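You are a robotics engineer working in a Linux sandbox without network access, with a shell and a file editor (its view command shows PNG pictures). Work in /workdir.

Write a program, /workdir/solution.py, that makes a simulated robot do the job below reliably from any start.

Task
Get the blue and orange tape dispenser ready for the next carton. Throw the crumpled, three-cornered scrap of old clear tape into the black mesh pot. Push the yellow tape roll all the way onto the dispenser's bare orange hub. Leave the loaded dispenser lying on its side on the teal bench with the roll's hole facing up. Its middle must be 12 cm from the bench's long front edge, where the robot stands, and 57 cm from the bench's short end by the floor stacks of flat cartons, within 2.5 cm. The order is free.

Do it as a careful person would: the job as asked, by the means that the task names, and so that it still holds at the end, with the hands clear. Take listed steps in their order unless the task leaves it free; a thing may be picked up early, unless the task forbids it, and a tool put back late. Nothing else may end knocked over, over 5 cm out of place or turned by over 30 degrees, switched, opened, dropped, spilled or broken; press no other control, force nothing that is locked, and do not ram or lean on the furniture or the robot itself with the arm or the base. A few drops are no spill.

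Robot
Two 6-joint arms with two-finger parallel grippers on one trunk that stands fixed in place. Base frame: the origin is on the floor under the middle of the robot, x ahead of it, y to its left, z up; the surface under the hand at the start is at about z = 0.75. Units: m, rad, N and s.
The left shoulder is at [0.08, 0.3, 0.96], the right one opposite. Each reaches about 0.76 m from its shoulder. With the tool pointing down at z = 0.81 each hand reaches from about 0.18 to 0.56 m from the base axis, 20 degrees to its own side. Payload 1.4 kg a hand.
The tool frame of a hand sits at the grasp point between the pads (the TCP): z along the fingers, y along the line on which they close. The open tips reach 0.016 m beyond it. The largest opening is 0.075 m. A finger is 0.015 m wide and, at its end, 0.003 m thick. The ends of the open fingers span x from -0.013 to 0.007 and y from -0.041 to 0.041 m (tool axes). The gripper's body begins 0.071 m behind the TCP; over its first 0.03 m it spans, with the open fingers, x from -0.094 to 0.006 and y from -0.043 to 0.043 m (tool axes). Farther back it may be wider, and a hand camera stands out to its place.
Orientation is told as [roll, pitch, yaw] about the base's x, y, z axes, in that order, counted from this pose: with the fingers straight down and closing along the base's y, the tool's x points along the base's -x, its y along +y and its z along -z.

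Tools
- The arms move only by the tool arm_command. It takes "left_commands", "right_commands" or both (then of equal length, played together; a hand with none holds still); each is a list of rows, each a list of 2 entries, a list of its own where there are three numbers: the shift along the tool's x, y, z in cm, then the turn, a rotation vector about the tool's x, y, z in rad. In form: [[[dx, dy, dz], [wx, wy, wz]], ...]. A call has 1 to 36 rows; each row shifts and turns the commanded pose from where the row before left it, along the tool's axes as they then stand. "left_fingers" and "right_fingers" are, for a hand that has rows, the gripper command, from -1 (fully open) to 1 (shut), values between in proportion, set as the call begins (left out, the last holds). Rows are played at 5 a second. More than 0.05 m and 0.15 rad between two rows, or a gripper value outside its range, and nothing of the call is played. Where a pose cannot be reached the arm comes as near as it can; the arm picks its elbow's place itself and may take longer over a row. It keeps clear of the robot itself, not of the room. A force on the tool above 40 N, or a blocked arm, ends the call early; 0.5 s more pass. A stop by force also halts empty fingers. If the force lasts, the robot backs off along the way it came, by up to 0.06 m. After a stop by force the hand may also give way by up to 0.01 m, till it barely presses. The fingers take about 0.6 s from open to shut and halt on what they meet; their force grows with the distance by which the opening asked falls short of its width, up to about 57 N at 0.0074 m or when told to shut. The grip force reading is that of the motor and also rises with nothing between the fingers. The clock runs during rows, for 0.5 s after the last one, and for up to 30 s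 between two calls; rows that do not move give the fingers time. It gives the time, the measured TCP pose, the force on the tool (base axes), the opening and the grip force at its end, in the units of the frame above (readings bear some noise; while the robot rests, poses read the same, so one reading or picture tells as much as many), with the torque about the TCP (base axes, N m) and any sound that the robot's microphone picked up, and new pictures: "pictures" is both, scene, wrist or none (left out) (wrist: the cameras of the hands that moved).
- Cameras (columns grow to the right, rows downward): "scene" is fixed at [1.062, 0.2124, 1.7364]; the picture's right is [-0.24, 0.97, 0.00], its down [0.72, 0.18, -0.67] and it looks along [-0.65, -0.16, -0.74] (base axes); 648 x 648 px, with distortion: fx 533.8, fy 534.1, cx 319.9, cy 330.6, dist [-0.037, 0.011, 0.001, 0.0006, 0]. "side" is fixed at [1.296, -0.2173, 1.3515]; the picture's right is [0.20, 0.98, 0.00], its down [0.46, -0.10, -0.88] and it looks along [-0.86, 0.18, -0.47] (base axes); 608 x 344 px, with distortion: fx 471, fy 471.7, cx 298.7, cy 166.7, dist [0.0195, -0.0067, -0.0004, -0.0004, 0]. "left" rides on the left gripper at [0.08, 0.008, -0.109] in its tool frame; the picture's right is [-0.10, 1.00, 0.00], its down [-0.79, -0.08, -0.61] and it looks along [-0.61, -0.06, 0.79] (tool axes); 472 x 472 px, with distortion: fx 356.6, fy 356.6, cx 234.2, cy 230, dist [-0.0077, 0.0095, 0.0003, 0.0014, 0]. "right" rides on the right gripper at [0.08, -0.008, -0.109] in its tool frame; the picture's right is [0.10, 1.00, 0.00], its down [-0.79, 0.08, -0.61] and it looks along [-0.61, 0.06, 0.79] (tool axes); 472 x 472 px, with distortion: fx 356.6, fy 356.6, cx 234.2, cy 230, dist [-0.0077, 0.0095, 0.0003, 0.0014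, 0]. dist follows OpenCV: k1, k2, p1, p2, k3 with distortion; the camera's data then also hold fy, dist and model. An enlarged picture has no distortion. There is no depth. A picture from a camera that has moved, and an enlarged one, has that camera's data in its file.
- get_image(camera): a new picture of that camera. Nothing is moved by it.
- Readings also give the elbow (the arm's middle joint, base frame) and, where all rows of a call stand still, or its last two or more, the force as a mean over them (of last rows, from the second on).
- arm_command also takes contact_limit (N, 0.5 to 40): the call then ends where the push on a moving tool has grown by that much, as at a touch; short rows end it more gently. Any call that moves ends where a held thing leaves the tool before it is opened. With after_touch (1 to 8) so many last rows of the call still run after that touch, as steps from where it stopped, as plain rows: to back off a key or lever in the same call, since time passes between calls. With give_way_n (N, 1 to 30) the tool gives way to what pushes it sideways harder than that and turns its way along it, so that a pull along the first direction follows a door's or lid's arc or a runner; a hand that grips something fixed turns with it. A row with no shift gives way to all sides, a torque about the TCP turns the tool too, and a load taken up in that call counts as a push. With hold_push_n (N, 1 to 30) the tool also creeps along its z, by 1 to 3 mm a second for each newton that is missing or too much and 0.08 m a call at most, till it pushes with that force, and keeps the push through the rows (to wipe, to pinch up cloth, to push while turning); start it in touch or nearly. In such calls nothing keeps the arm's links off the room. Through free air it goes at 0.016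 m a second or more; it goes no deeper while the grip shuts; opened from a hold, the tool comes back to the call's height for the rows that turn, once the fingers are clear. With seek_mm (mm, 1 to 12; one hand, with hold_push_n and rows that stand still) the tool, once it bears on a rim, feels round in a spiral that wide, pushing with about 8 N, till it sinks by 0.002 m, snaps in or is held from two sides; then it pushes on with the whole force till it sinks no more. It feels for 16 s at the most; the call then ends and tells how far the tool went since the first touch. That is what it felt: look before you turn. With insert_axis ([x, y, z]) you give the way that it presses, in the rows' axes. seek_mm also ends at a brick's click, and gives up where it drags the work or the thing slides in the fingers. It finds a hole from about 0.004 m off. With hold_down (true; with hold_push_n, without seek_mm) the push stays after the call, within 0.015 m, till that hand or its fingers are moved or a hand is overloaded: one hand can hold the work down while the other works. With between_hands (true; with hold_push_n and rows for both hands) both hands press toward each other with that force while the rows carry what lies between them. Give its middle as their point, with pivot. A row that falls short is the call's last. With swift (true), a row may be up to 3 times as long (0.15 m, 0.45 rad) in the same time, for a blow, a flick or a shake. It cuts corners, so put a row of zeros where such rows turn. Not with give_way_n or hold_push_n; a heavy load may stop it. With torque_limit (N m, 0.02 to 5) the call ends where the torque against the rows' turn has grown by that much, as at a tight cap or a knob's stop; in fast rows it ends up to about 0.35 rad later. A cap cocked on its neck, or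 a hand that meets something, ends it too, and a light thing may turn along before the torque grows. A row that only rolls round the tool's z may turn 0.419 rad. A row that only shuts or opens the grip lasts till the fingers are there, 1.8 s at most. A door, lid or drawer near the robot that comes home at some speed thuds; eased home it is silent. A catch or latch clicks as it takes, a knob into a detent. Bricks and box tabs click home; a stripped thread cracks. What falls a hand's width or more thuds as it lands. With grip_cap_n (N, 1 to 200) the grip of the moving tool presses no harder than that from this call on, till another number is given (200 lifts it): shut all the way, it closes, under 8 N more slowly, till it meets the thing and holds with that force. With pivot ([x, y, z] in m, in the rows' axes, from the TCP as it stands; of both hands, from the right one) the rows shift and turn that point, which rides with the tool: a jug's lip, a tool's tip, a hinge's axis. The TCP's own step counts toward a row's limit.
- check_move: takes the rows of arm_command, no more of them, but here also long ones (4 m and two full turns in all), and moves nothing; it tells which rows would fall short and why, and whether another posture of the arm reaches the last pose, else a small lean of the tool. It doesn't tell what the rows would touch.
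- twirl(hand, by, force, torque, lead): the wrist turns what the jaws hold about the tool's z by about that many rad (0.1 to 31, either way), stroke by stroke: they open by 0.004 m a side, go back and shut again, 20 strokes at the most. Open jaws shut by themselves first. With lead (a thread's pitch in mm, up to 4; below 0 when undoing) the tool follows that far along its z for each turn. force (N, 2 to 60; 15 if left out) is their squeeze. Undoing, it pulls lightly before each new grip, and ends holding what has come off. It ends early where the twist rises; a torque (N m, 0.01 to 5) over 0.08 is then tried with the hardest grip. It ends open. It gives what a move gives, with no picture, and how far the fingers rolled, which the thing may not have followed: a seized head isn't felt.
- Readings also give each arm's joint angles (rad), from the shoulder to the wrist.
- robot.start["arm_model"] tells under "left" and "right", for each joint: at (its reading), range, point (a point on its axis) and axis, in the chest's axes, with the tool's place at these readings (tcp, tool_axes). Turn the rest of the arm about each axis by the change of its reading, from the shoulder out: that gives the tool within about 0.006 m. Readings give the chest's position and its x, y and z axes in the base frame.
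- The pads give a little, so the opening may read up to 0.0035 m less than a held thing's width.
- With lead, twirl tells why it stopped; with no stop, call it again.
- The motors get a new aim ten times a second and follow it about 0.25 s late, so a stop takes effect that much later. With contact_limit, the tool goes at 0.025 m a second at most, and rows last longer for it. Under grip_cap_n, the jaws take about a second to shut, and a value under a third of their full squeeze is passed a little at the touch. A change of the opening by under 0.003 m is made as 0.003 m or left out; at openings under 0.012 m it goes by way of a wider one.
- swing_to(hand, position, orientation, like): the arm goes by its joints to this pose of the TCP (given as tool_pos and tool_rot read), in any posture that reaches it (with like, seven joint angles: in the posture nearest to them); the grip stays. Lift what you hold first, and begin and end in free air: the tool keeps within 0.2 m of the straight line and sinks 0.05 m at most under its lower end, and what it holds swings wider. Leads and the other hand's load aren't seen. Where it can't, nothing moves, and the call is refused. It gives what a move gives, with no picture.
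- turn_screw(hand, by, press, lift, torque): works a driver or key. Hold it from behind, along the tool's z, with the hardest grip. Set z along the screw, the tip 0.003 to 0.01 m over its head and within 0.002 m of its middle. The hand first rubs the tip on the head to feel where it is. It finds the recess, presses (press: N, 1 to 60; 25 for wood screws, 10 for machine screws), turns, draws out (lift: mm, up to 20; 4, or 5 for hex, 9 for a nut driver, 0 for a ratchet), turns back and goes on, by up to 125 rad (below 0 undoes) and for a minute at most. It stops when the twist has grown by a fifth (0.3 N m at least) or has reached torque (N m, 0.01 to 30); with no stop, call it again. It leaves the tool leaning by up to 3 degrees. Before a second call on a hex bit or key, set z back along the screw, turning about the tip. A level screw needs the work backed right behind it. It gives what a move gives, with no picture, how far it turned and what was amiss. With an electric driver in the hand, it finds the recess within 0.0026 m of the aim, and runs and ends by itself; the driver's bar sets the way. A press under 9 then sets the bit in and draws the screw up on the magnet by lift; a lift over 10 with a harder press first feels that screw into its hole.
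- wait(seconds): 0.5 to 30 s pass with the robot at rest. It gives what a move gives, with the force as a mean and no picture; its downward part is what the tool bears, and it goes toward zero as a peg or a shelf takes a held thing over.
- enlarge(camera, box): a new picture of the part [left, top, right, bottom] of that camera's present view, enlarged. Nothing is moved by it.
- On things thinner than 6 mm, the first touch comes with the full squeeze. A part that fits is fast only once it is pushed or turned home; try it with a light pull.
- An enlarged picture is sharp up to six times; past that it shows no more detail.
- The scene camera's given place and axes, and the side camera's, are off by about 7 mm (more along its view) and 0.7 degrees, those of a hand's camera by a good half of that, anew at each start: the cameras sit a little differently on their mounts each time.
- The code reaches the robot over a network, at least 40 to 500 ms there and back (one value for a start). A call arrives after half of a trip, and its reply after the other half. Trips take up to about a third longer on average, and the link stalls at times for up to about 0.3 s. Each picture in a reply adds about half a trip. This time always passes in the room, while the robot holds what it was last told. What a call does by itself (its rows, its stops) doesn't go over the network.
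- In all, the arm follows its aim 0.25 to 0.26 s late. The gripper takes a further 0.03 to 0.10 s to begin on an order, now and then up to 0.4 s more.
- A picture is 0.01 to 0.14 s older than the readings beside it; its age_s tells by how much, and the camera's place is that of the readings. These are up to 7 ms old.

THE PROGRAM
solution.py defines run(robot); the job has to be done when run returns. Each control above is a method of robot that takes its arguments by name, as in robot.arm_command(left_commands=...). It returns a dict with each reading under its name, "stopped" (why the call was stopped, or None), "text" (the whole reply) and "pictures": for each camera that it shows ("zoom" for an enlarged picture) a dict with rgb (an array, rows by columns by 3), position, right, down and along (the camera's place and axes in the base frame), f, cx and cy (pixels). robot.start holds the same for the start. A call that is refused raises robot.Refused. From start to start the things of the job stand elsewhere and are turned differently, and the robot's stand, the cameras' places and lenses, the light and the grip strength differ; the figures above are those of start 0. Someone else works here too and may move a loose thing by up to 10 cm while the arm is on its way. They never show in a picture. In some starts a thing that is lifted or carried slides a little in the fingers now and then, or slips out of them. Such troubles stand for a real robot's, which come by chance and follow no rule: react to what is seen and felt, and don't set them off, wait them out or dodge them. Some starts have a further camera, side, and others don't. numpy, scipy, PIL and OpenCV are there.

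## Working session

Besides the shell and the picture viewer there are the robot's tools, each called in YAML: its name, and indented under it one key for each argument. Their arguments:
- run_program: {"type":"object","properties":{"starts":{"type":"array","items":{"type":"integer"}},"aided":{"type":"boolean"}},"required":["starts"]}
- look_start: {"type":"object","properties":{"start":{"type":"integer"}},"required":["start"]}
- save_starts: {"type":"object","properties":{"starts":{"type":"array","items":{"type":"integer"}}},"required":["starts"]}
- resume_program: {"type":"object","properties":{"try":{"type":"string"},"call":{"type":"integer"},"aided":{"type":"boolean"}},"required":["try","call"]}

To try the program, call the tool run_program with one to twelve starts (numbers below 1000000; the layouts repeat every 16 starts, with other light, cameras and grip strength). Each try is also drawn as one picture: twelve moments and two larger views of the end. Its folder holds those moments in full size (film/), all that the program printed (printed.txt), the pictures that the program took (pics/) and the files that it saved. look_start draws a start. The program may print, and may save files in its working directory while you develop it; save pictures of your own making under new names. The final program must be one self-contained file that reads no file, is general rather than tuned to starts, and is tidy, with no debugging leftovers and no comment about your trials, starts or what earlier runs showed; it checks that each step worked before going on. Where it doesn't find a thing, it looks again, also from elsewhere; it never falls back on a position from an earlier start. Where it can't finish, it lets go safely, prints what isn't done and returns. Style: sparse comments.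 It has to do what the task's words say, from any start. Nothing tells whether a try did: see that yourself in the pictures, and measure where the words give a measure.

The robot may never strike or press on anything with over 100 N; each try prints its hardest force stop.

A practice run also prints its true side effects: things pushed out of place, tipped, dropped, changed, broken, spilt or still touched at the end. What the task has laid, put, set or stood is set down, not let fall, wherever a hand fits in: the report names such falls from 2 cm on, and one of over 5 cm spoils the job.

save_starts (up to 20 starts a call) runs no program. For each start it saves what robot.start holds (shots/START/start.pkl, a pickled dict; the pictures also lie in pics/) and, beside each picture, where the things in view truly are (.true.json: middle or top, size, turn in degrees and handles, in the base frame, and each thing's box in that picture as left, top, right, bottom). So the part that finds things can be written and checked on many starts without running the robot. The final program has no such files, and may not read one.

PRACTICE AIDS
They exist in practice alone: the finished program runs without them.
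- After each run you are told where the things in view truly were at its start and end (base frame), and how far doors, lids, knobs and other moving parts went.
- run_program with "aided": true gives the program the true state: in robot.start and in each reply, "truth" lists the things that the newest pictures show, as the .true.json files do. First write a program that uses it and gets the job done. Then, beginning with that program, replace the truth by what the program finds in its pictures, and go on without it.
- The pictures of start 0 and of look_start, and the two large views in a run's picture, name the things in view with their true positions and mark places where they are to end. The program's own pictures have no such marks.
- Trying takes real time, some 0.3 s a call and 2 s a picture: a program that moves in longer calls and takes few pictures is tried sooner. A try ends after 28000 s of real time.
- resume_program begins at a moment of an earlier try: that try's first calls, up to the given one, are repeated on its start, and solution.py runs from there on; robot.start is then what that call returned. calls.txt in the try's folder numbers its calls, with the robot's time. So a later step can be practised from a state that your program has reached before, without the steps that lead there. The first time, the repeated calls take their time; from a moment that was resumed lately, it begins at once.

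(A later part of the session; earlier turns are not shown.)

run_program:
  starts: [224,225,226,227,228,229,230,231,232,233,234,235]

```text
start 224: the program ran to its end; ended at 155 s after 70 calls; force stops 0; side effects: none; picture: runs/023_start224/film.png
truly, at the start (base frame, m): crumpled tape scrap middle [0.361, -0.091, 0.755], turned -90.0 degrees; pen pot top [0.519, -0.156, 0.754], turned -122.0 degrees; tape hub middle [0.506, 0.025, 0.773], turned to -0.1 degrees (shut 0.0, open 360.0); tape dispenser middle [0.517, 0.0, 0.78], turned 118.0 degrees; teal bench mat top [0.43, 0.07, 0.75], turned -90.0 degrees; marker pen middle [0.5, 0.4, 0.759], turned -90.0 degrees; new tape roll middle [0.45, 0.15, 0.774], turned -90.0 degrees; pen pot middle [0.519, -0.156, 0.799], turned -122.0 degrees; sleeve offcut middle [0.605, -0.41, 0.751], turned -90.0 degrees; sleeve offcut middle [0.63, -0.339, 0.747], turned -90.0 degrees; sleeve offcut middle [0.632, -0.348, 0.75], turned -89.0 degrees; sleeve offcut middle [0.635, -0.296, 0.747], turned -90.0 degrees; sleeve offcut middle [0.649, -0.395, 0.747], turned -90.0 degrees; sleeve offcut middle [0.671, -0.294, 0.747], turned -90.0 degrees; tape brake middle [0.465, 0.003, 0.78], turned to -0.0 degrees (shut 0.0, open 7.0); sleeve offcut middle [0.663, -0.156, 0.745], turned -90.0 degrees
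truly, at the end (base frame, m): crumpled tape scrap middle [0.512, -0.152, 0.774], turned 176.0 degrees; pen pot top [0.519, -0.156, 0.754], turned -122.0 degrees; tape hub middle [0.356, 0.028, 0.773], turned to 8.3 degrees (shut 0.0, open 360.0); tape dispenser middle [0.368, 0.004, 0.78], turned 120.0 degrees; teal bench mat top [0.43, 0.07, 0.75], turned -90.0 degrees; marker pen middle [0.5, 0.4, 0.759], turned -90.0 degrees; sleeve offcut middle [0.605, -0.41, 0.751], turned -90.0 degrees
truly, parts that move: tape hub turns from 0 (shut) to 360 (open) degrees: -0.1 at the start, -0.1 to 9 on the way, 8.3 at the end; tape brake turns from 0 (shut) to 7 (open) degrees: -0 at the start, -0 to -0 on the way, -0 at the end; pressure roller turns from 0 (shut) to 360 (open) degrees: 0 at the start, 0 to 0 on the way, 0 at the end
STEP bin_scrap
STEP place_dispenser
STEP load_roll
Done.

start 225: the program ran to its end; ended at 150 s after 70 calls; force stops 0; side effects: none; picture: runs/023_start225/film.png
truly, at the start (base frame, m): crumpled tape scrap middle [0.384, -0.057, 0.755], turned -164.0 degrees; pen pot top [0.43, -0.284, 0.754], turned 39.0 degrees; tape hub middle [0.517, 0.01, 0.773], turned to -0.1 degrees (shut 0.0, open 360.0); tape dispenser middle [0.528, -0.015, 0.78], turned 118.0 degrees; teal bench mat top [0.43, 0.07, 0.75], turned -90.0 degrees; pen pot middle [0.43, -0.284, 0.799], turned 39.0 degrees; marker pen middle [0.5, 0.4, 0.759], turned -90.0 degrees; new tape roll middle [0.45, 0.15, 0.774], turned -90.0 degrees; sleeve offcut middle [0.605, -0.41, 0.751], turned -90.0 degrees; sleeve offcut middle [0.63, -0.339, 0.747], turned -90.0 degrees; sleeve offcut middle [0.632, -0.348, 0.75], turned -89.0 degrees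; sleeve offcut middle [0.635, -0.296, 0.747], turned -90.0 degrees; sleeve offcut middle [0.649, -0.395, 0.747], turned -90.0 degrees; sleeve offcut middle [0.671, -0.294, 0.747], turned -90.0 degrees; sleeve snippet middle [0.608, 0.486, 0.751], turned -90.0 degrees; tape brake middle [0.476, -0.012, 0.78], turned to -0.0 degrees (shut 0.0, open 7.0)
truly, at the end (base frame, m): crumpled tape scrap middle [0.429, -0.284, 0.78], turned 40.0 degrees; pen pot top [0.43, -0.284, 0.754], turned 40.0 degrees; tape hub middle [0.356, 0.025, 0.773], turned to 6.1 degrees (shut 0.0, open 360.0); tape dispenser middle [0.368, 0.0, 0.78], turned 119.0 degrees; teal bench mat top [0.43, 0.07, 0.75], turned -90.0 degrees; pen pot middle [0.43, -0.284, 0.799], turned 40.0 degrees; marker pen middle [0.5, 0.4, 0.759], turned -90.0 degrees; sleeve snippet middle [0.608, 0.486, 0.751], turned -90.0 degrees; sleeve offcut middle [0.605, -0.41, 0.751], turned -90.0 degrees
truly, parts that move: tape hub turns from 0 (shut) to 360 (open) degrees: -0.1 at the start, -0.1 to 8.1 on the way, 6.1 at the end; tape brake turns from 0 (shut) to 7 (open) degrees: -0 at the start, -0 to -0 on the way, -0 at the end; pressure roller turns from 0 (shut) to 360 (open) degrees: 0 at the start, -0.7 to 0.1 on the way, -0.7 at the end
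STEP bin_scrap
STEP place_dispenser
STEP load_roll
Done.

start 226: the program ran to its end; ended at 167 s after 70 calls; force stops 0; side effects: none; picture: runs/023_start226/film.png
truly, at the start (base frame, m): crumpled tape scrap middle [0.327, -0.034, 0.755], turned 10.0 degrees; pen pot top [0.526, -0.232, 0.754], turned 61.0 degrees; tape hub middle [0.513, -0.012, 0.773], turned to -0.1 degrees (shut 0.0, open 360.0); tape dispenser middle [0.524, -0.037, 0.78], turned 118.0 degrees; teal bench mat top [0.43, 0.07, 0.75], turned -90.0 degrees; pen pot middle [0.526, -0.232, 0.799], turned 61.0 degrees; marker pen middle [0.5, 0.4, 0.759], turned -90.0 degrees; new tape roll middle [0.45, 0.15, 0.774], turned -90.0 degrees; sleeve offcut middle [0.605, -0.41, 0.751], turned -90.0 degrees; sleeve offcut middle [0.63, -0.339, 0.747], turned -90.0 degrees; sleeve offcut middle [0.632, -0.348, 0.75], turned -89.0 degrees; sleeve offcut middle [0.635, -0.296, 0.747], turned -90.0 degrees; tape brake middle [0.472, -0.034, 0.78], turned to -0.0 degrees (shut 0.0, open 7.0); sleeve offcut middle [0.649, -0.395, 0.747], turned -90.0 degrees; sleeve offcut middle [0.671, -0.294, 0.747], turned -90.0 degrees; sleeve snippet middle [0.608, 0.486, 0.751], turned -90.0 degrees
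truly, at the end (base frame, m): crumpled tape scrap middle [0.523, -0.226, 0.781], turned -95.0 degrees; pen pot top [0.526, -0.232, 0.754], turned 61.0 degrees; tape hub middle [0.353, 0.031, 0.773], turned to 4.5 degrees (shut 0.0, open 360.0); tape dispenser middle [0.366, 0.007, 0.78], turned 122.0 degrees; teal bench mat top [0.43, 0.07, 0.75], turned -90.0 degrees; marker pen middle [0.5, 0.4, 0.759], turned -90.0 degrees; pen pot middle [0.526, -0.232, 0.799], turned 61.0 degrees; sleeve snippet middle [0.608, 0.486, 0.751], turned -90.0 degrees; sleeve offcut middle [0.605, -0.41, 0.751], turned -90.0 degrees
truly, parts that move: tape hub turns from 0 (shut) to 360 (open) degrees: -0.1 at the start, -0.1 to 6.3 on the way, 4.5 at the end; tape brake turns from 0 (shut) to 7 (open) degrees: -0 at the start, -0 to -0 on the way, -0 at the end; pressure roller turns from 0 (shut) to 360 (open) degrees: 0 at the start, -0.1 to 0.3 on the way, 0.3 at the end
STEP bin_scrap
STEP place_dispenser
STEP load_roll
Done.

start 227: the program ran to its end; ended at 160 s after 69 calls; force stops 0; side effects: none; picture: runs/023_start227/film.png
truly, at the start (base frame, m): crumpled tape scrap middle [0.406, -0.015, 0.755], turned 144.0 degrees; pen pot top [0.519, -0.251, 0.754], turned 152.0 degrees; tape hub middle [0.561, 0.072, 0.773], turned to -0.1 degrees (shut 0.0, open 360.0); tape dispenser middle [0.572, 0.047, 0.78], turned 118.0 degrees; teal bench mat top [0.48, 0.12, 0.75], turned -90.0 degrees; pen pot middle [0.519, -0.251, 0.799], turned 152.0 degrees; new tape roll middle [0.5, 0.2, 0.774], turned -90.0 degrees; marker pen middle [0.55, 0.45, 0.759], turned -90.0 degrees; sleeve offcut middle [0.655, -0.36, 0.751], turned -90.0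 degrees; tape brake middle [0.52, 0.05, 0.78], turned to -0.0 degrees (shut 0.0, open 7.0); sleeve offcut middle [0.68, -0.289, 0.747], turned -90.0 degrees; sleeve offcut middle [0.682, -0.298, 0.75], turned -89.0 degrees; sleeve offcut middle [0.685, -0.246, 0.747], turned -90.0 degrees; sleeve offcut middle [0.699, -0.345, 0.747], turned -90.0 degrees; sleeve offcut middle [0.721, -0.244, 0.747], turned -90.0 degrees; pressure roller middle [0.627, 0.019, 0.78], turned to 0.0 degrees (shut 0.0, open 360.0)
truly, at the end (base frame, m): crumpled tape scrap middle [0.518, -0.251, 0.78], turned 64.0 degrees; pen pot top [0.519, -0.251, 0.754], turned 152.0 degrees; tape hub middle [0.405, 0.089, 0.773], turned to 0.4 degrees (shut 0.0, open 360.0); tape dispenser middle [0.418, 0.065, 0.78], turned 121.0 degrees; teal bench mat top [0.48, 0.12, 0.75], turned -90.0 degrees; marker pen middle [0.55, 0.45, 0.759], turned -90.0 degrees; pen pot middle [0.519, -0.251, 0.799], turned 152.0 degrees
truly, parts that move: tape hub turns from 0 (shut) to 360 (open) degrees: -0.1 at the start, -0.1 to 4.4 on the way, 0.4 at the end; tape brake turns from 0 (shut) to 7 (open) degrees: -0 at the start, -0 to -0 on the way, -0 at the end; pressure roller turns from 0 (shut) to 360 (open) degrees: 0 at the start, -0.2 to 0 on the way, -0.2 at the end
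STEP bin_scrap
STEP place_dispenser
STEP load_roll
Done.

start 228: the program ran to its end; ended at 168 s after 70 calls; force stops 0; side effects: none; picture: runs/023_start228/film.png
truly, at the start (base frame, m): crumpled tape scrap middle [0.306, 0.021, 0.755], turned 15.0 degrees; pen pot top [0.485, -0.169, 0.754], turned -56.0 degrees; tape hub middle [0.443, 0.049, 0.773], turned to -0.1 degrees (shut 0.0, open 360.0); tape dispenser middle [0.454, 0.024, 0.78], turned 118.0 degrees; teal bench mat top [0.43, 0.12, 0.75], turned -90.0 degrees; new tape roll middle [0.45, 0.2, 0.774], turned -90.0 degrees; pen pot middle [0.485, -0.169, 0.799], turned -56.0 degrees; marker pen middle [0.5, 0.45, 0.759], turned -90.0 degrees; sleeve offcut middle [0.605, -0.36, 0.751], turned -90.0 degrees; sleeve offcut middle [0.632, -0.298, 0.75], turned -89.0 degrees; sleeve offcut middle [0.63, -0.289, 0.747], turned -90.0 degrees; sleeve offcut middle [0.635, -0.246, 0.747], turned -90.0 degrees; sleeve offcut middle [0.649, -0.345, 0.747], turned -90.0 degrees; tape brake middle [0.402, 0.027, 0.78], turned to -0.0 degrees (shut 0.0, open 7.0); sleeve offcut middle [0.671, -0.244, 0.747], turned -90.0 degrees; pressure roller middle [0.509, -0.004, 0.78], turned to 0.0 degrees (shut 0.0, open 360.0)
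truly, at the end (base frame, m): crumpled tape scrap middle [0.482, -0.174, 0.773], turned 36.0 degrees; pen pot top [0.485, -0.169, 0.754], turned -56.0 degrees; tape hub middle [0.352, 0.081, 0.773], turned to -1.4 degrees (shut 0.0, open 360.0); tape dispenser middle [0.365, 0.057, 0.78], turned 122.0 degrees; teal bench mat top [0.43, 0.12, 0.75], turned -90.0 degrees; marker pen middle [0.5, 0.45, 0.759], turned -90.0 degrees; pen pot middle [0.485, -0.169, 0.799], turned -56.0 degrees; sleeve offcut middle [0.605, -0.36, 0.751], turned -90.0 degrees; sleeve snippet middle [0.608, 0.536, 0.751], turned -90.0 degrees
truly, parts that move: tape hub turns from 0 (shut) to 360 (open) degrees: -0.1 at the start, -3.1 to -0.1 on the way, -1.4 at the end; tape brake turns from 0 (shut) to 7 (open) degrees: -0 at the start, -0 to -0 on the way, -0 at the end; pressure roller turns from 0 (shut) to 360 (open) degrees: 0 at the start, -0.1 to 0.2 on the way, 0.2 at the end
STEP bin_scrap
STEP place_dispenser
STEP load_roll
Done.

start 229: the program ran to its end; ended at 152 s after 70 calls; force stops 1, the hardest at 40 N; side effects: none; picture: runs/023_start229/film.png
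truly, at the start (base frame, m): crumpled tape scrap middle [0.243, -0.209, 0.755], turned -67.0 degrees; pen pot top [0.374, -0.239, 0.754], turned 117.0 degrees; tape hub middle [0.491, 0.065, 0.773], turned to -0.0 degrees (shut 0.0, open 360.0); tape dispenser middle [0.503, 0.041, 0.78], turned 120.0 degrees; teal bench mat top [0.38, 0.12, 0.75], turned -90.0 degrees; pen pot middle [0.374, -0.239, 0.799], turned 117.0 degrees; new tape roll middle [0.4, 0.2, 0.774], turned -90.0 degrees; marker pen middle [0.45, 0.45, 0.759], turned -90.0 degrees; sleeve offcut middle [0.555, -0.36, 0.751], turned -90.0 degrees; sleeve offcut middle [0.582, -0.298, 0.75], turned -89.0 degrees; sleeve offcut middle [0.58, -0.289, 0.747], turned -90.0 degrees; sleeve offcut middle [0.585, -0.246, 0.747], turned -90.0 degrees; sleeve offcut middle [0.599, -0.345, 0.747], turned -90.0 degrees; sleeve offcut middle [0.621, -0.244, 0.747], turned -90.0 degrees; tape brake middle [0.452, 0.041, 0.78], turned to -0.0 degrees (shut 0.0, open 7.0); sleeve snippet middle [0.558, 0.536, 0.751], turned -90.0 degrees
truly, at the end (base frame, m): crumpled tape scrap middle [0.375, -0.235, 0.781], turned 115.0 degrees; pen pot top [0.374, -0.239, 0.754], turned 117.0 degrees; tape hub middle [0.296, 0.074, 0.773], turned to -5.3 degrees (shut 0.0, open 360.0); tape dispenser middle [0.312, 0.051, 0.78], turned 130.0 degrees; teal bench mat top [0.38, 0.12, 0.75], turned -90.0 degrees; marker pen middle [0.45, 0.45, 0.759], turned -90.0 degrees; pen pot middle [0.374, -0.239, 0.799], turned 117.0 degrees; sleeve offcut middle [0.555, -0.36, 0.751], turned -90.0 degrees; sleeve snippet middle [0.558, 0.536, 0.751], turned -90.0 degrees; sleeve offcut middle [0.599, -0.345, 0.747], turned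 -90.0 degrees; sleeve offcut middle [0.582, -0.298, 0.75], turned -89.0 degrees; sleeve offcut middle [0.58, -0.289, 0.747], turned -90.0 degrees
truly, parts that move: tape hub turns from 0 (shut) to 360 (open) degrees: -0 at the start, -6.4 to 0.6 on the way, -5.3 at the end; tape brake turns from 0 (shut) to 7 (open) degrees: -0 at the start, -0 to -0 on the way, -0 at the end; pressure roller turns from 0 (shut) to 360 (open) degrees: 0 at the start, 0 to 0.2 on the way, 0.2 at the end
STEP bin_scrap
STEP place_dispenser
STEP load_roll
Done.

start 230: the program ran to its end; ended at 157 s after 71 calls; force stops 0; side effects: none; picture: runs/023_start230/film.png
truly, at the start (base frame, m): crumpled tape scrap middle [0.368, -0.251, 0.755], turned -49.0 degrees; pen pot top [0.522, -0.236, 0.754], turned -142.0 degrees; tape hub middle [0.437, -0.03, 0.773], turned to -0.1 degrees (shut 0.0, open 360.0); tape dispenser middle [0.448, -0.055, 0.78], turned 118.0 degrees; teal bench mat top [0.43, 0.02, 0.75], turned -90.0 degrees; pen pot middle [0.522, -0.236, 0.799], turned -142.0 degrees; marker pen middle [0.5, 0.35, 0.759], turned -90.0 degrees; new tape roll middle [0.45, 0.1, 0.774], turned -90.0 degrees; pressure roller middle [0.503, -0.083, 0.78], turned to 0.0 degrees (shut 0.0, open 360.0); tape brake middle [0.396, -0.052, 0.78], turned to -0.0 degrees (shut 0.0, open 7.0); sleeve offcut middle [0.635, -0.346, 0.747], turned -90.0 degrees; sleeve offcut middle [0.63, -0.389, 0.747], turned -90.0 degrees; sleeve snippet middle [0.608, 0.436, 0.751], turned -90.0 degrees; sleeve offcut middle [0.632, -0.398, 0.75], turned -89.0 degrees; sleeve offcut middle [0.605, -0.46, 0.751], turned -90.0 degrees; sleeve offcut middle [0.671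, -0.344, 0.747], turned -90.0 degrees
truly, at the end (base frame, m): crumpled tape scrap middle [0.524, -0.24, 0.78], turned 32.0 degrees; pen pot top [0.522, -0.236, 0.754], turned -142.0 degrees; tape hub middle [0.356, -0.019, 0.773], turned to 0.1 degrees (shut 0.0, open 360.0); tape dispenser middle [0.369, -0.043, 0.78], turned 123.0 degrees; teal bench mat top [0.43, 0.02, 0.75], turned -90.0 degrees; marker pen middle [0.5, 0.35, 0.759], turned -90.0 degrees; pen pot middle [0.522, -0.236, 0.799], turned -142.0 degrees; sleeve offcut middle [0.605, -0.46, 0.751], turned -90.0 degrees; sleeve snippet middle [0.608, 0.436, 0.751], turned -90.0 degrees
truly, parts that move: tape hub turns from 0 (shut) to 360 (open) degrees: -0.1 at the start, -0.1 to 1.7 on the way, 0.1 at the end; pressure roller turns from 0 (shut) to 360 (open) degrees: 0 at the start, -0.3 to 0 on the way, 0 at the end; tape brake turns from 0 (shut) to 7 (open) degrees: -0 at the start, -0 to -0 on the way, -0 at the end
STEP bin_scrap
STEP place_dispenser
STEP load_roll
Done.

start 231: the program ran to its end; ended at 153 s after 71 calls; force stops 0; side effects: none; picture: runs/023_start231/film.png
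truly, at the start (base frame, m): crumpled tape scrap middle [0.368, -0.253, 0.755], turned 127.0 degrees; pen pot top [0.51, -0.286, 0.754], turned -6.0 degrees; tape hub middle [0.46, -0.029, 0.773], turned to -0.1 degrees (shut 0.0, open 360.0); tape dispenser middle [0.471, -0.054, 0.78], turned 118.0 degrees; teal bench mat top [0.43, 0.02, 0.75], turned -90.0 degrees; pen pot middle [0.51, -0.286, 0.799], turned -6.0 degrees; marker pen middle [0.5, 0.35, 0.759], turned -90.0 degrees; new tape roll middle [0.45, 0.1, 0.774], turned -90.0 degrees; tape brake middle [0.419, -0.051, 0.78], turned to -0.0 degrees (shut 0.0, open 7.0); pressure roller middle [0.526, -0.082, 0.78], turned to 0.0 degrees (shut 0.0, open 360.0); sleeve offcut middle [0.635, -0.346, 0.747], turned -90.0 degrees; sleeve offcut middle [0.63, -0.389, 0.747], turned -90.0 degrees; sleeve offcut middle [0.632, -0.398, 0.75], turned -89.0 degrees; sleeve offcut middle [0.605, -0.46, 0.751], turned -90.0 degrees; sleeve offcut middle [0.671, -0.344, 0.747], turned -90.0 degrees; sleeve offcut middle [0.663, -0.206, 0.745], turned -90.0 degrees
truly, at the end (base frame, m): crumpled tape scrap middle [0.509, -0.286, 0.781], turned 61.0 degrees; pen pot top [0.51, -0.286, 0.754], turned -6.0 degrees; tape hub middle [0.355, -0.024, 0.773], turned to 2.3 degrees (shut 0.0, open 360.0); tape dispenser middle [0.369, -0.048, 0.78], turned 124.0 degrees; teal bench mat top [0.43, 0.02, 0.75], turned -90.0 degrees; marker pen middle [0.5, 0.35, 0.759], turned -90.0 degrees; pen pot middle [0.51, -0.286, 0.799], turned -6.0 degrees; sleeve offcut middle [0.605, -0.46, 0.751], turned -90.0 degrees
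truly, parts that move: tape hub turns from 0 (shut) to 360 (open) degrees: -0.1 at the start, -0.1 to 3.1 on the way, 2.3 at the end; tape brake turns from 0 (shut) to 7 (open) degrees: -0 at the start, -0 to -0 on the way, -0 at the end; pressure roller turns from 0 (shut) to 360 (open) degrees: 0 at the start, -0.1 to 0 on the way, -0 at the end
STEP bin_scrap
STEP place_dispenser
STEP load_roll
Done.

start 232: the program ran to its end; ended at 194 s after 70 calls; force stops 0; side effects: none; picture: runs/023_start232/film.png
truly, at the start (base frame, m): crumpled tape scrap middle [0.289, -0.009, 0.755], turned 146.0 degrees; pen pot top [0.457, -0.248, 0.754], turned 166.0 degrees; tape hub middle [0.514, 0.028, 0.773], turned to -0.1 degrees (shut 0.0, open 360.0); tape dispenser middle [0.525, 0.003, 0.78], turned 118.0 degrees; teal bench mat top [0.43, 0.12, 0.75], turned -90.0 degrees; pen pot middle [0.457, -0.248, 0.799], turned 166.0 degrees; new tape roll middle [0.45, 0.2, 0.774], turned -90.0 degrees; marker pen middle [0.5, 0.45, 0.759], turned -90.0 degrees; sleeve offcut middle [0.605, -0.36, 0.751], turned -90.0 degrees; sleeve offcut middle [0.632, -0.298, 0.75], turned -89.0 degrees; sleeve offcut middle [0.63, -0.289, 0.747], turned -90.0 degrees; sleeve offcut middle [0.635, -0.246, 0.747], turned -90.0 degrees; sleeve offcut middle [0.649, -0.345, 0.747], turned -90.0 degrees; sleeve offcut middle [0.671, -0.244, 0.747], turned -90.0 degrees; tape brake middle [0.473, 0.006, 0.78], turned to -0.0 degrees (shut 0.0, open 7.0); pressure roller middle [0.58, -0.025, 0.78], turned to 0.0 degrees (shut 0.0, open 360.0)
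truly, at the end (base frame, m): crumpled tape scrap middle [0.457, -0.25, 0.781], turned 124.0 degrees; pen pot top [0.457, -0.248, 0.754], turned 166.0 degrees; tape hub middle [0.353, 0.083, 0.773], turned to 10.1 degrees (shut 0.0, open 360.0); tape dispenser middle [0.364, 0.058, 0.78], turned 118.0 degrees; teal bench mat top [0.43, 0.12, 0.75], turned -90.0 degrees; marker pen middle [0.5, 0.45, 0.759], turned -90.0 degrees; pen pot middle [0.457, -0.248, 0.799], turned 166.0 degrees; sleeve offcut middle [0.605, -0.36, 0.751], turned -90.0 degrees
truly, parts that move: tape hub turns from 0 (shut) to 360 (open) degrees: -0.1 at the start, -0.1 to 10.1 on the way, 10.1 at the end; tape brake turns from 0 (shut) to 7 (open) degrees: -0 at the start, -0 to -0 on the way, -0 at the end; pressure roller turns from 0 (shut) to 360 (open) degrees: 0 at the start, -0.4 to 0 on the way, -0.4 at the end
STEP bin_scrap
STEP place_dispenser
STEP load_roll
Done.

start 233: the program ran to its end; ended at 149 s after 69 calls; force stops 0; side effects: none; picture: runs/023_start233/film.png
truly, at the start (base frame, m): crumpled tape scrap middle [0.38, -0.093, 0.755], turned 14.0 degrees; pen pot top [0.476, -0.134, 0.754], turned 7.0 degrees; tape hub middle [0.531, 0.045, 0.773], turned to -0.1 degrees (shut 0.0, open 360.0); tape dispenser middle [0.542, 0.02, 0.78], turned 118.0 degrees; teal bench mat top [0.43, 0.12, 0.75], turned -90.0 degrees; new tape roll middle [0.45, 0.2, 0.774], turned -90.0 degrees; pen pot middle [0.476, -0.134, 0.799], turned 7.0 degrees; marker pen middle [0.5, 0.45, 0.759], turned -90.0 degrees; sleeve offcut middle [0.605, -0.36, 0.751], turned -90.0 degrees; sleeve offcut middle [0.632, -0.298, 0.75], turned -89.0 degrees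; sleeve offcut middle [0.63, -0.289, 0.747], turned -90.0 degrees; sleeve offcut middle [0.635, -0.246, 0.747], turned -90.0 degrees; sleeve offcut middle [0.649, -0.345, 0.747], turned -90.0 degrees; tape brake middle [0.49, 0.023, 0.78], turned to -0.0 degrees (shut 0.0, open 7.0); sleeve offcut middle [0.671, -0.244, 0.747], turned -90.0 degrees; sleeve snippet middle [0.608, 0.536, 0.751], turned -90.0 degrees
truly, at the end (base frame, m): crumpled tape scrap middle [0.491, -0.138, 0.795], turned -117.0 degrees; pen pot top [0.476, -0.134, 0.754], turned 7.0 degrees; tape hub middle [0.354, 0.081, 0.773], turned to -0.3 degrees (shut 0.0, open 360.0); tape dispenser middle [0.367, 0.057, 0.78], turned 123.0 degrees; teal bench mat top [0.43, 0.12, 0.75], turned -90.0 degrees; marker pen middle [0.5, 0.45, 0.759], turned -90.0 degrees; sleeve snippet middle [0.608, 0.536, 0.751], turned -90.0 degrees
truly, parts that move: tape hub turns from 0 (shut) to 360 (open) degrees: -0.1 at the start, -0.3 to 4.4 on the way, -0.3 at the end; tape brake turns from 0 (shut) to 7 (open) degrees: -0 at the start, -0 to -0 on the way, -0 at the end; pressure roller turns from 0 (shut) to 360 (open) degrees: 0 at the start, -0.8 to 0 on the way, -0.8 at the end
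STEP bin_scrap
STEP place_dispenser
STEP load_roll
Done.

start 234: the program ran to its end; ended at 310 s after 130 calls; force stops 1, the hardest at 40 N; side effects: none; picture: runs/023_start234/film.png
truly, at the start (base frame, m): crumpled tape scrap middle [0.359, -0.073, 0.755], turned 77.0 degrees; pen pot top [0.48, -0.238, 0.754], turned -96.0 degrees; tape hub middle [0.54, -0.009, 0.773], turned to 0.0 degrees (shut 0.0, open 360.0); tape dispenser middle [0.552, -0.034, 0.78], turned 120.0 degrees; teal bench mat top [0.43, 0.07, 0.75], turned -90.0 degrees; pen pot middle [0.48, -0.238, 0.799], turned -96.0 degrees; marker pen middle [0.5, 0.4, 0.759], turned -90.0 degrees; new tape roll middle [0.45, 0.15, 0.774], turned -90.0 degrees; sleeve offcut middle [0.605, -0.41, 0.751], turned -90.0 degrees; sleeve offcut middle [0.63, -0.339, 0.747], turned -90.0 degrees; sleeve offcut middle [0.632, -0.348, 0.75], turned -89.0 degrees; sleeve offcut middle [0.635, -0.296, 0.747], turned -90.0 degrees; sleeve offcut middle [0.649, -0.395, 0.747], turned -90.0 degrees; tape brake middle [0.5, -0.032, 0.78], turned to -0.0 degrees (shut 0.0, open 7.0); sleeve offcut middle [0.671, -0.294, 0.747], turned -90.0 degrees; sleeve snippet middle [0.608, 0.486, 0.751], turned -90.0 degrees
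truly, at the end (base frame, m): crumpled tape scrap middle [0.478, -0.239, 0.781], turned 72.0 degrees; pen pot top [0.48, -0.238, 0.754], turned -96.0 degrees; tape hub middle [0.346, 0.029, 0.773], turned to -5.6 degrees (shut 0.0, open 360.0); tape dispenser middle [0.358, 0.005, 0.78], turned 121.0 degrees; teal bench mat top [0.43, 0.07, 0.75], turned -90.0 degrees; marker pen middle [0.5, 0.4, 0.759], turned -90.0 degrees; pen pot middle [0.48, -0.238, 0.799], turned -96.0 degrees; sleeve snippet middle [0.608, 0.486, 0.751], turned -90.0 degrees
truly, parts that move: tape hub turns from 0 (shut) to 360 (open) degrees: 0 at the start, -5.6 to 3.7 on the way, -5.6 at the end; tape brake turns from 0 (shut) to 7 (open) degrees: -0 at the start, -0 to -0 on the way, -0 at the end; pressure roller turns from 0 (shut) to 360 (open) degrees: 0 at the start, 0 to 0.5 on the way, 0.1 at the end
STEP bin_scrap
STEP place_dispenser
STEP load_roll
the left hand was stopped: stopped in row 9 (left hand): the held thing left the tool; the commanded pose is now the measured one
STEP lay_roll
STEP load_roll
the left hand was stopped: stopped in row 9 (left hand): the held thing left the tool; the commanded pose is now the measured one
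STEP lay_roll
the left hand was stopped: stopped in row 6 (left hand): the held thing left the tool; the commanded pose is now the measured one
STEP lay_roll
STEP load_roll
the left hand was stopped: stopped in row 11 (left hand): the force on the tool passed its limit at 40 N (the readings are from af
Done.

start 235: the program ran to its end; ended at 156 s after 70 calls; force stops 0; side effects: none; picture: runs/023_start235/film.png
truly, at the start (base frame, m): crumpled tape scrap middle [0.439, -0.148, 0.755], turned 91.0 degrees; pen pot top [0.461, -0.241, 0.754], turned 83.0 degrees; tape hub middle [0.488, 0.002, 0.773], turned to -0.1 degrees (shut 0.0, open 360.0); tape dispenser middle [0.499, -0.023, 0.78], turned 118.0 degrees; teal bench mat top [0.48, 0.07, 0.75], turned -90.0 degrees; pen pot middle [0.461, -0.241, 0.799], turned 83.0 degrees; new tape roll middle [0.5, 0.15, 0.774], turned -90.0 degrees; marker pen middle [0.55, 0.4, 0.759], turned -90.0 degrees; tape brake middle [0.447, -0.02, 0.78], turned to -0.0 degrees (shut 0.0, open 7.0); sleeve offcut middle [0.655, -0.41, 0.751], turned -90.0 degrees; pressure roller middle [0.554, -0.051, 0.78], turned to 0.0 degrees (shut 0.0, open 360.0); sleeve offcut middle [0.68, -0.339, 0.747], turned -90.0 degrees; sleeve offcut middle [0.682, -0.348, 0.75], turned -89.0 degrees; sleeve offcut middle [0.685, -0.296, 0.747], turned -90.0 degrees; sleeve offcut middle [0.699, -0.395, 0.747], turned -90.0 degrees; sleeve snippet middle [0.658, 0.486, 0.751], turned -90.0 degrees
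truly, at the end (base frame, m): crumpled tape scrap middle [0.457, -0.243, 0.773], turned 98.0 degrees; pen pot top [0.461, -0.241, 0.754], turned 83.0 degrees; tape hub middle [0.406, 0.033, 0.773], turned to 1.6 degrees (shut 0.0, open 360.0); tape dispenser middle [0.417, 0.008, 0.78], turned 119.0 degrees; teal bench mat top [0.48, 0.07, 0.75], turned -90.0 degrees; pen pot middle [0.461, -0.241, 0.799], turned 83.0 degrees; marker pen middle [0.55, 0.4, 0.759], turned -90.0 degrees
truly, parts that move: tape hub turns from 0 (shut) to 360 (open) degrees: -0.1 at the start, -0.1 to 4.4 on the way, 1.6 at the end; tape brake turns from 0 (shut) to 7 (open) degrees: -0 at the start, -0 to -0 on the way, -0 at the end; pressure roller turns from 0 (shut) to 360 (open) degrees: 0 at the start, -0.4 to 0 on the way, -0.4 at the end
STEP bin_scrap
STEP place_dispenser
STEP load_roll
Done.
```

```bash
cd /workdir; ls; ls runs | tail -20; grep " seat " runs/023*/dbg.txt; python ends.py 023
```

```text
__pycache__
a1.py
a2.py
a3.py
a4.py
a5.py
a6.py
build.sh
dev
dev_v1
dev_v2
dev_v3
ends.py
mm.py
mont.py
pics
runs
shots
solution.py
start0
t1.py
t2.py
t3.py
t4.py
t5.py
t6.py
t7.py
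t8.py
t9.py
tab.py
v
021_start221
021_start222
021_start223
022_start212
022_start214
022_start216
022_start219
022_start222
023_start224
023_start225
023_start226
023_start227
023_start228
023_start229
023_start230
023_start231
023_start232
023_start233
023_start234
023_start235
runs/023_start224/dbg.txt:     seat 11.3 0.6 0.3 22 snap
runs/023_start225/dbg.txt:     seat 11.0 0.48 0.9 22 snap
runs/023_start226/dbg.txt:     seat 11.6 0.55 1.1 22 snap
runs/023_start227/dbg.txt:     seat 11.4 0.71 0.4 22 snap
runs/023_start228/dbg.txt:     seat 11.2 0.65 0.5 22 snap
runs/023_start229/dbg.txt:     seat 11.2 0.61 0.4 22 snap
runs/023_start230/dbg.txt:     seat 11.2 0.57 0.4 22 snap
runs/023_start231/dbg.txt:     seat 12.6 0.55 1.1 22 snap
runs/023_start232/dbg.txt:     seat 11.4 0.62 0.2 22 snap
runs/023_start233/dbg.txt:     seat 11.4 0.61 0.5 22 snap
runs/023_start234/dbg.txt:     seat 11.6 0.62 1.1 22 snap
runs/023_start235/dbg.txt:     seat 11.4 0.62 1.0 22 snap
start224 pot ['0.51'] in [93, 143, 113, 135] bottom [('  0.4  -0.9 -13.7', '0.2', '0.18')] left ['0.4', '-11.4'] seat ['11.3 0.6']
start225 pot ['0.72'] in [362, 353, 180, 350] bottom [(' -1.8  -1.4 -15.2', '0.3', '0.17')] left ['-0.1', '-10.8'] seat ['11.0 0.48']
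start226 pot ['0.55'] in [259, 25, 117, 15] bottom [(' -1.   -1.7 -13.7', '0.3', '0.18')] left ['0.8', '-7.9'] seat ['11.6 0.55']
start227 pot ['0.59'] in [259, 26, 185, 25] bottom [(' -2.7  -1.  -15.3', '0.1', '0.19')] left ['0.7', '-10.1'] seat ['11.4 0.71']
start228 pot ['0.46'] in [205, 143, 164, 139] bottom [(' -1.6  -0.1 -16.1', '0.4', '0.20')] left ['-0.3', '-8.4'] seat ['11.2 0.65']
start229 pot ['0.58'] in [304, 187, 210, 194] bottom [(' -3.1  -2.8 -15.9', '0.2', '0.18')] left ['-1.7', '-8.7'] seat ['11.2 0.61']
start230 pot ['0.5'] in [135, 63, 169, 61] bottom [(' -1.4  -1.6 -16.2', '0.3', '0.18')] left ['1.', '-9.7'] seat ['11.2 0.57']
start231 pot ['0.46'] in [287, 87, 200, 85] bottom [(' -1.5   0.7 -15.8', '0.3', '0.12')] left ['0.7', '-11.'] seat ['12.6 0.55']
start232 pot ['0.62'] in [319, 44, 91, 45] bottom [(' -1.8  -0.2 -16.2', '0.1', '0.18')] left ['-1.9', '-12.5'] seat ['11.4 0.62']
start233 pot ['0.55'] in [29, 112, 99, 109] bottom [(' -1.8  -0.8 -15.1', '0.0', '0.17')] left ['-0.2', '-12.'] seat ['11.4 0.61']
start234 pot ['0.56'] in [326, 156, 156, 155] bottom [(' -3.8  -1.5 -15.6', '2.8', '0.17')] left ['0.8', '1.', '1.6', '-5.4'] seat ['11.6 0.62']
start235 pot ['0.66'] in [243, 297, 303, 302] bottom [(' -2.3   0.1 -18.7', '0.1', '0.18')] left ['0.8', '-10.2'] seat ['11.4 0.62']
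```

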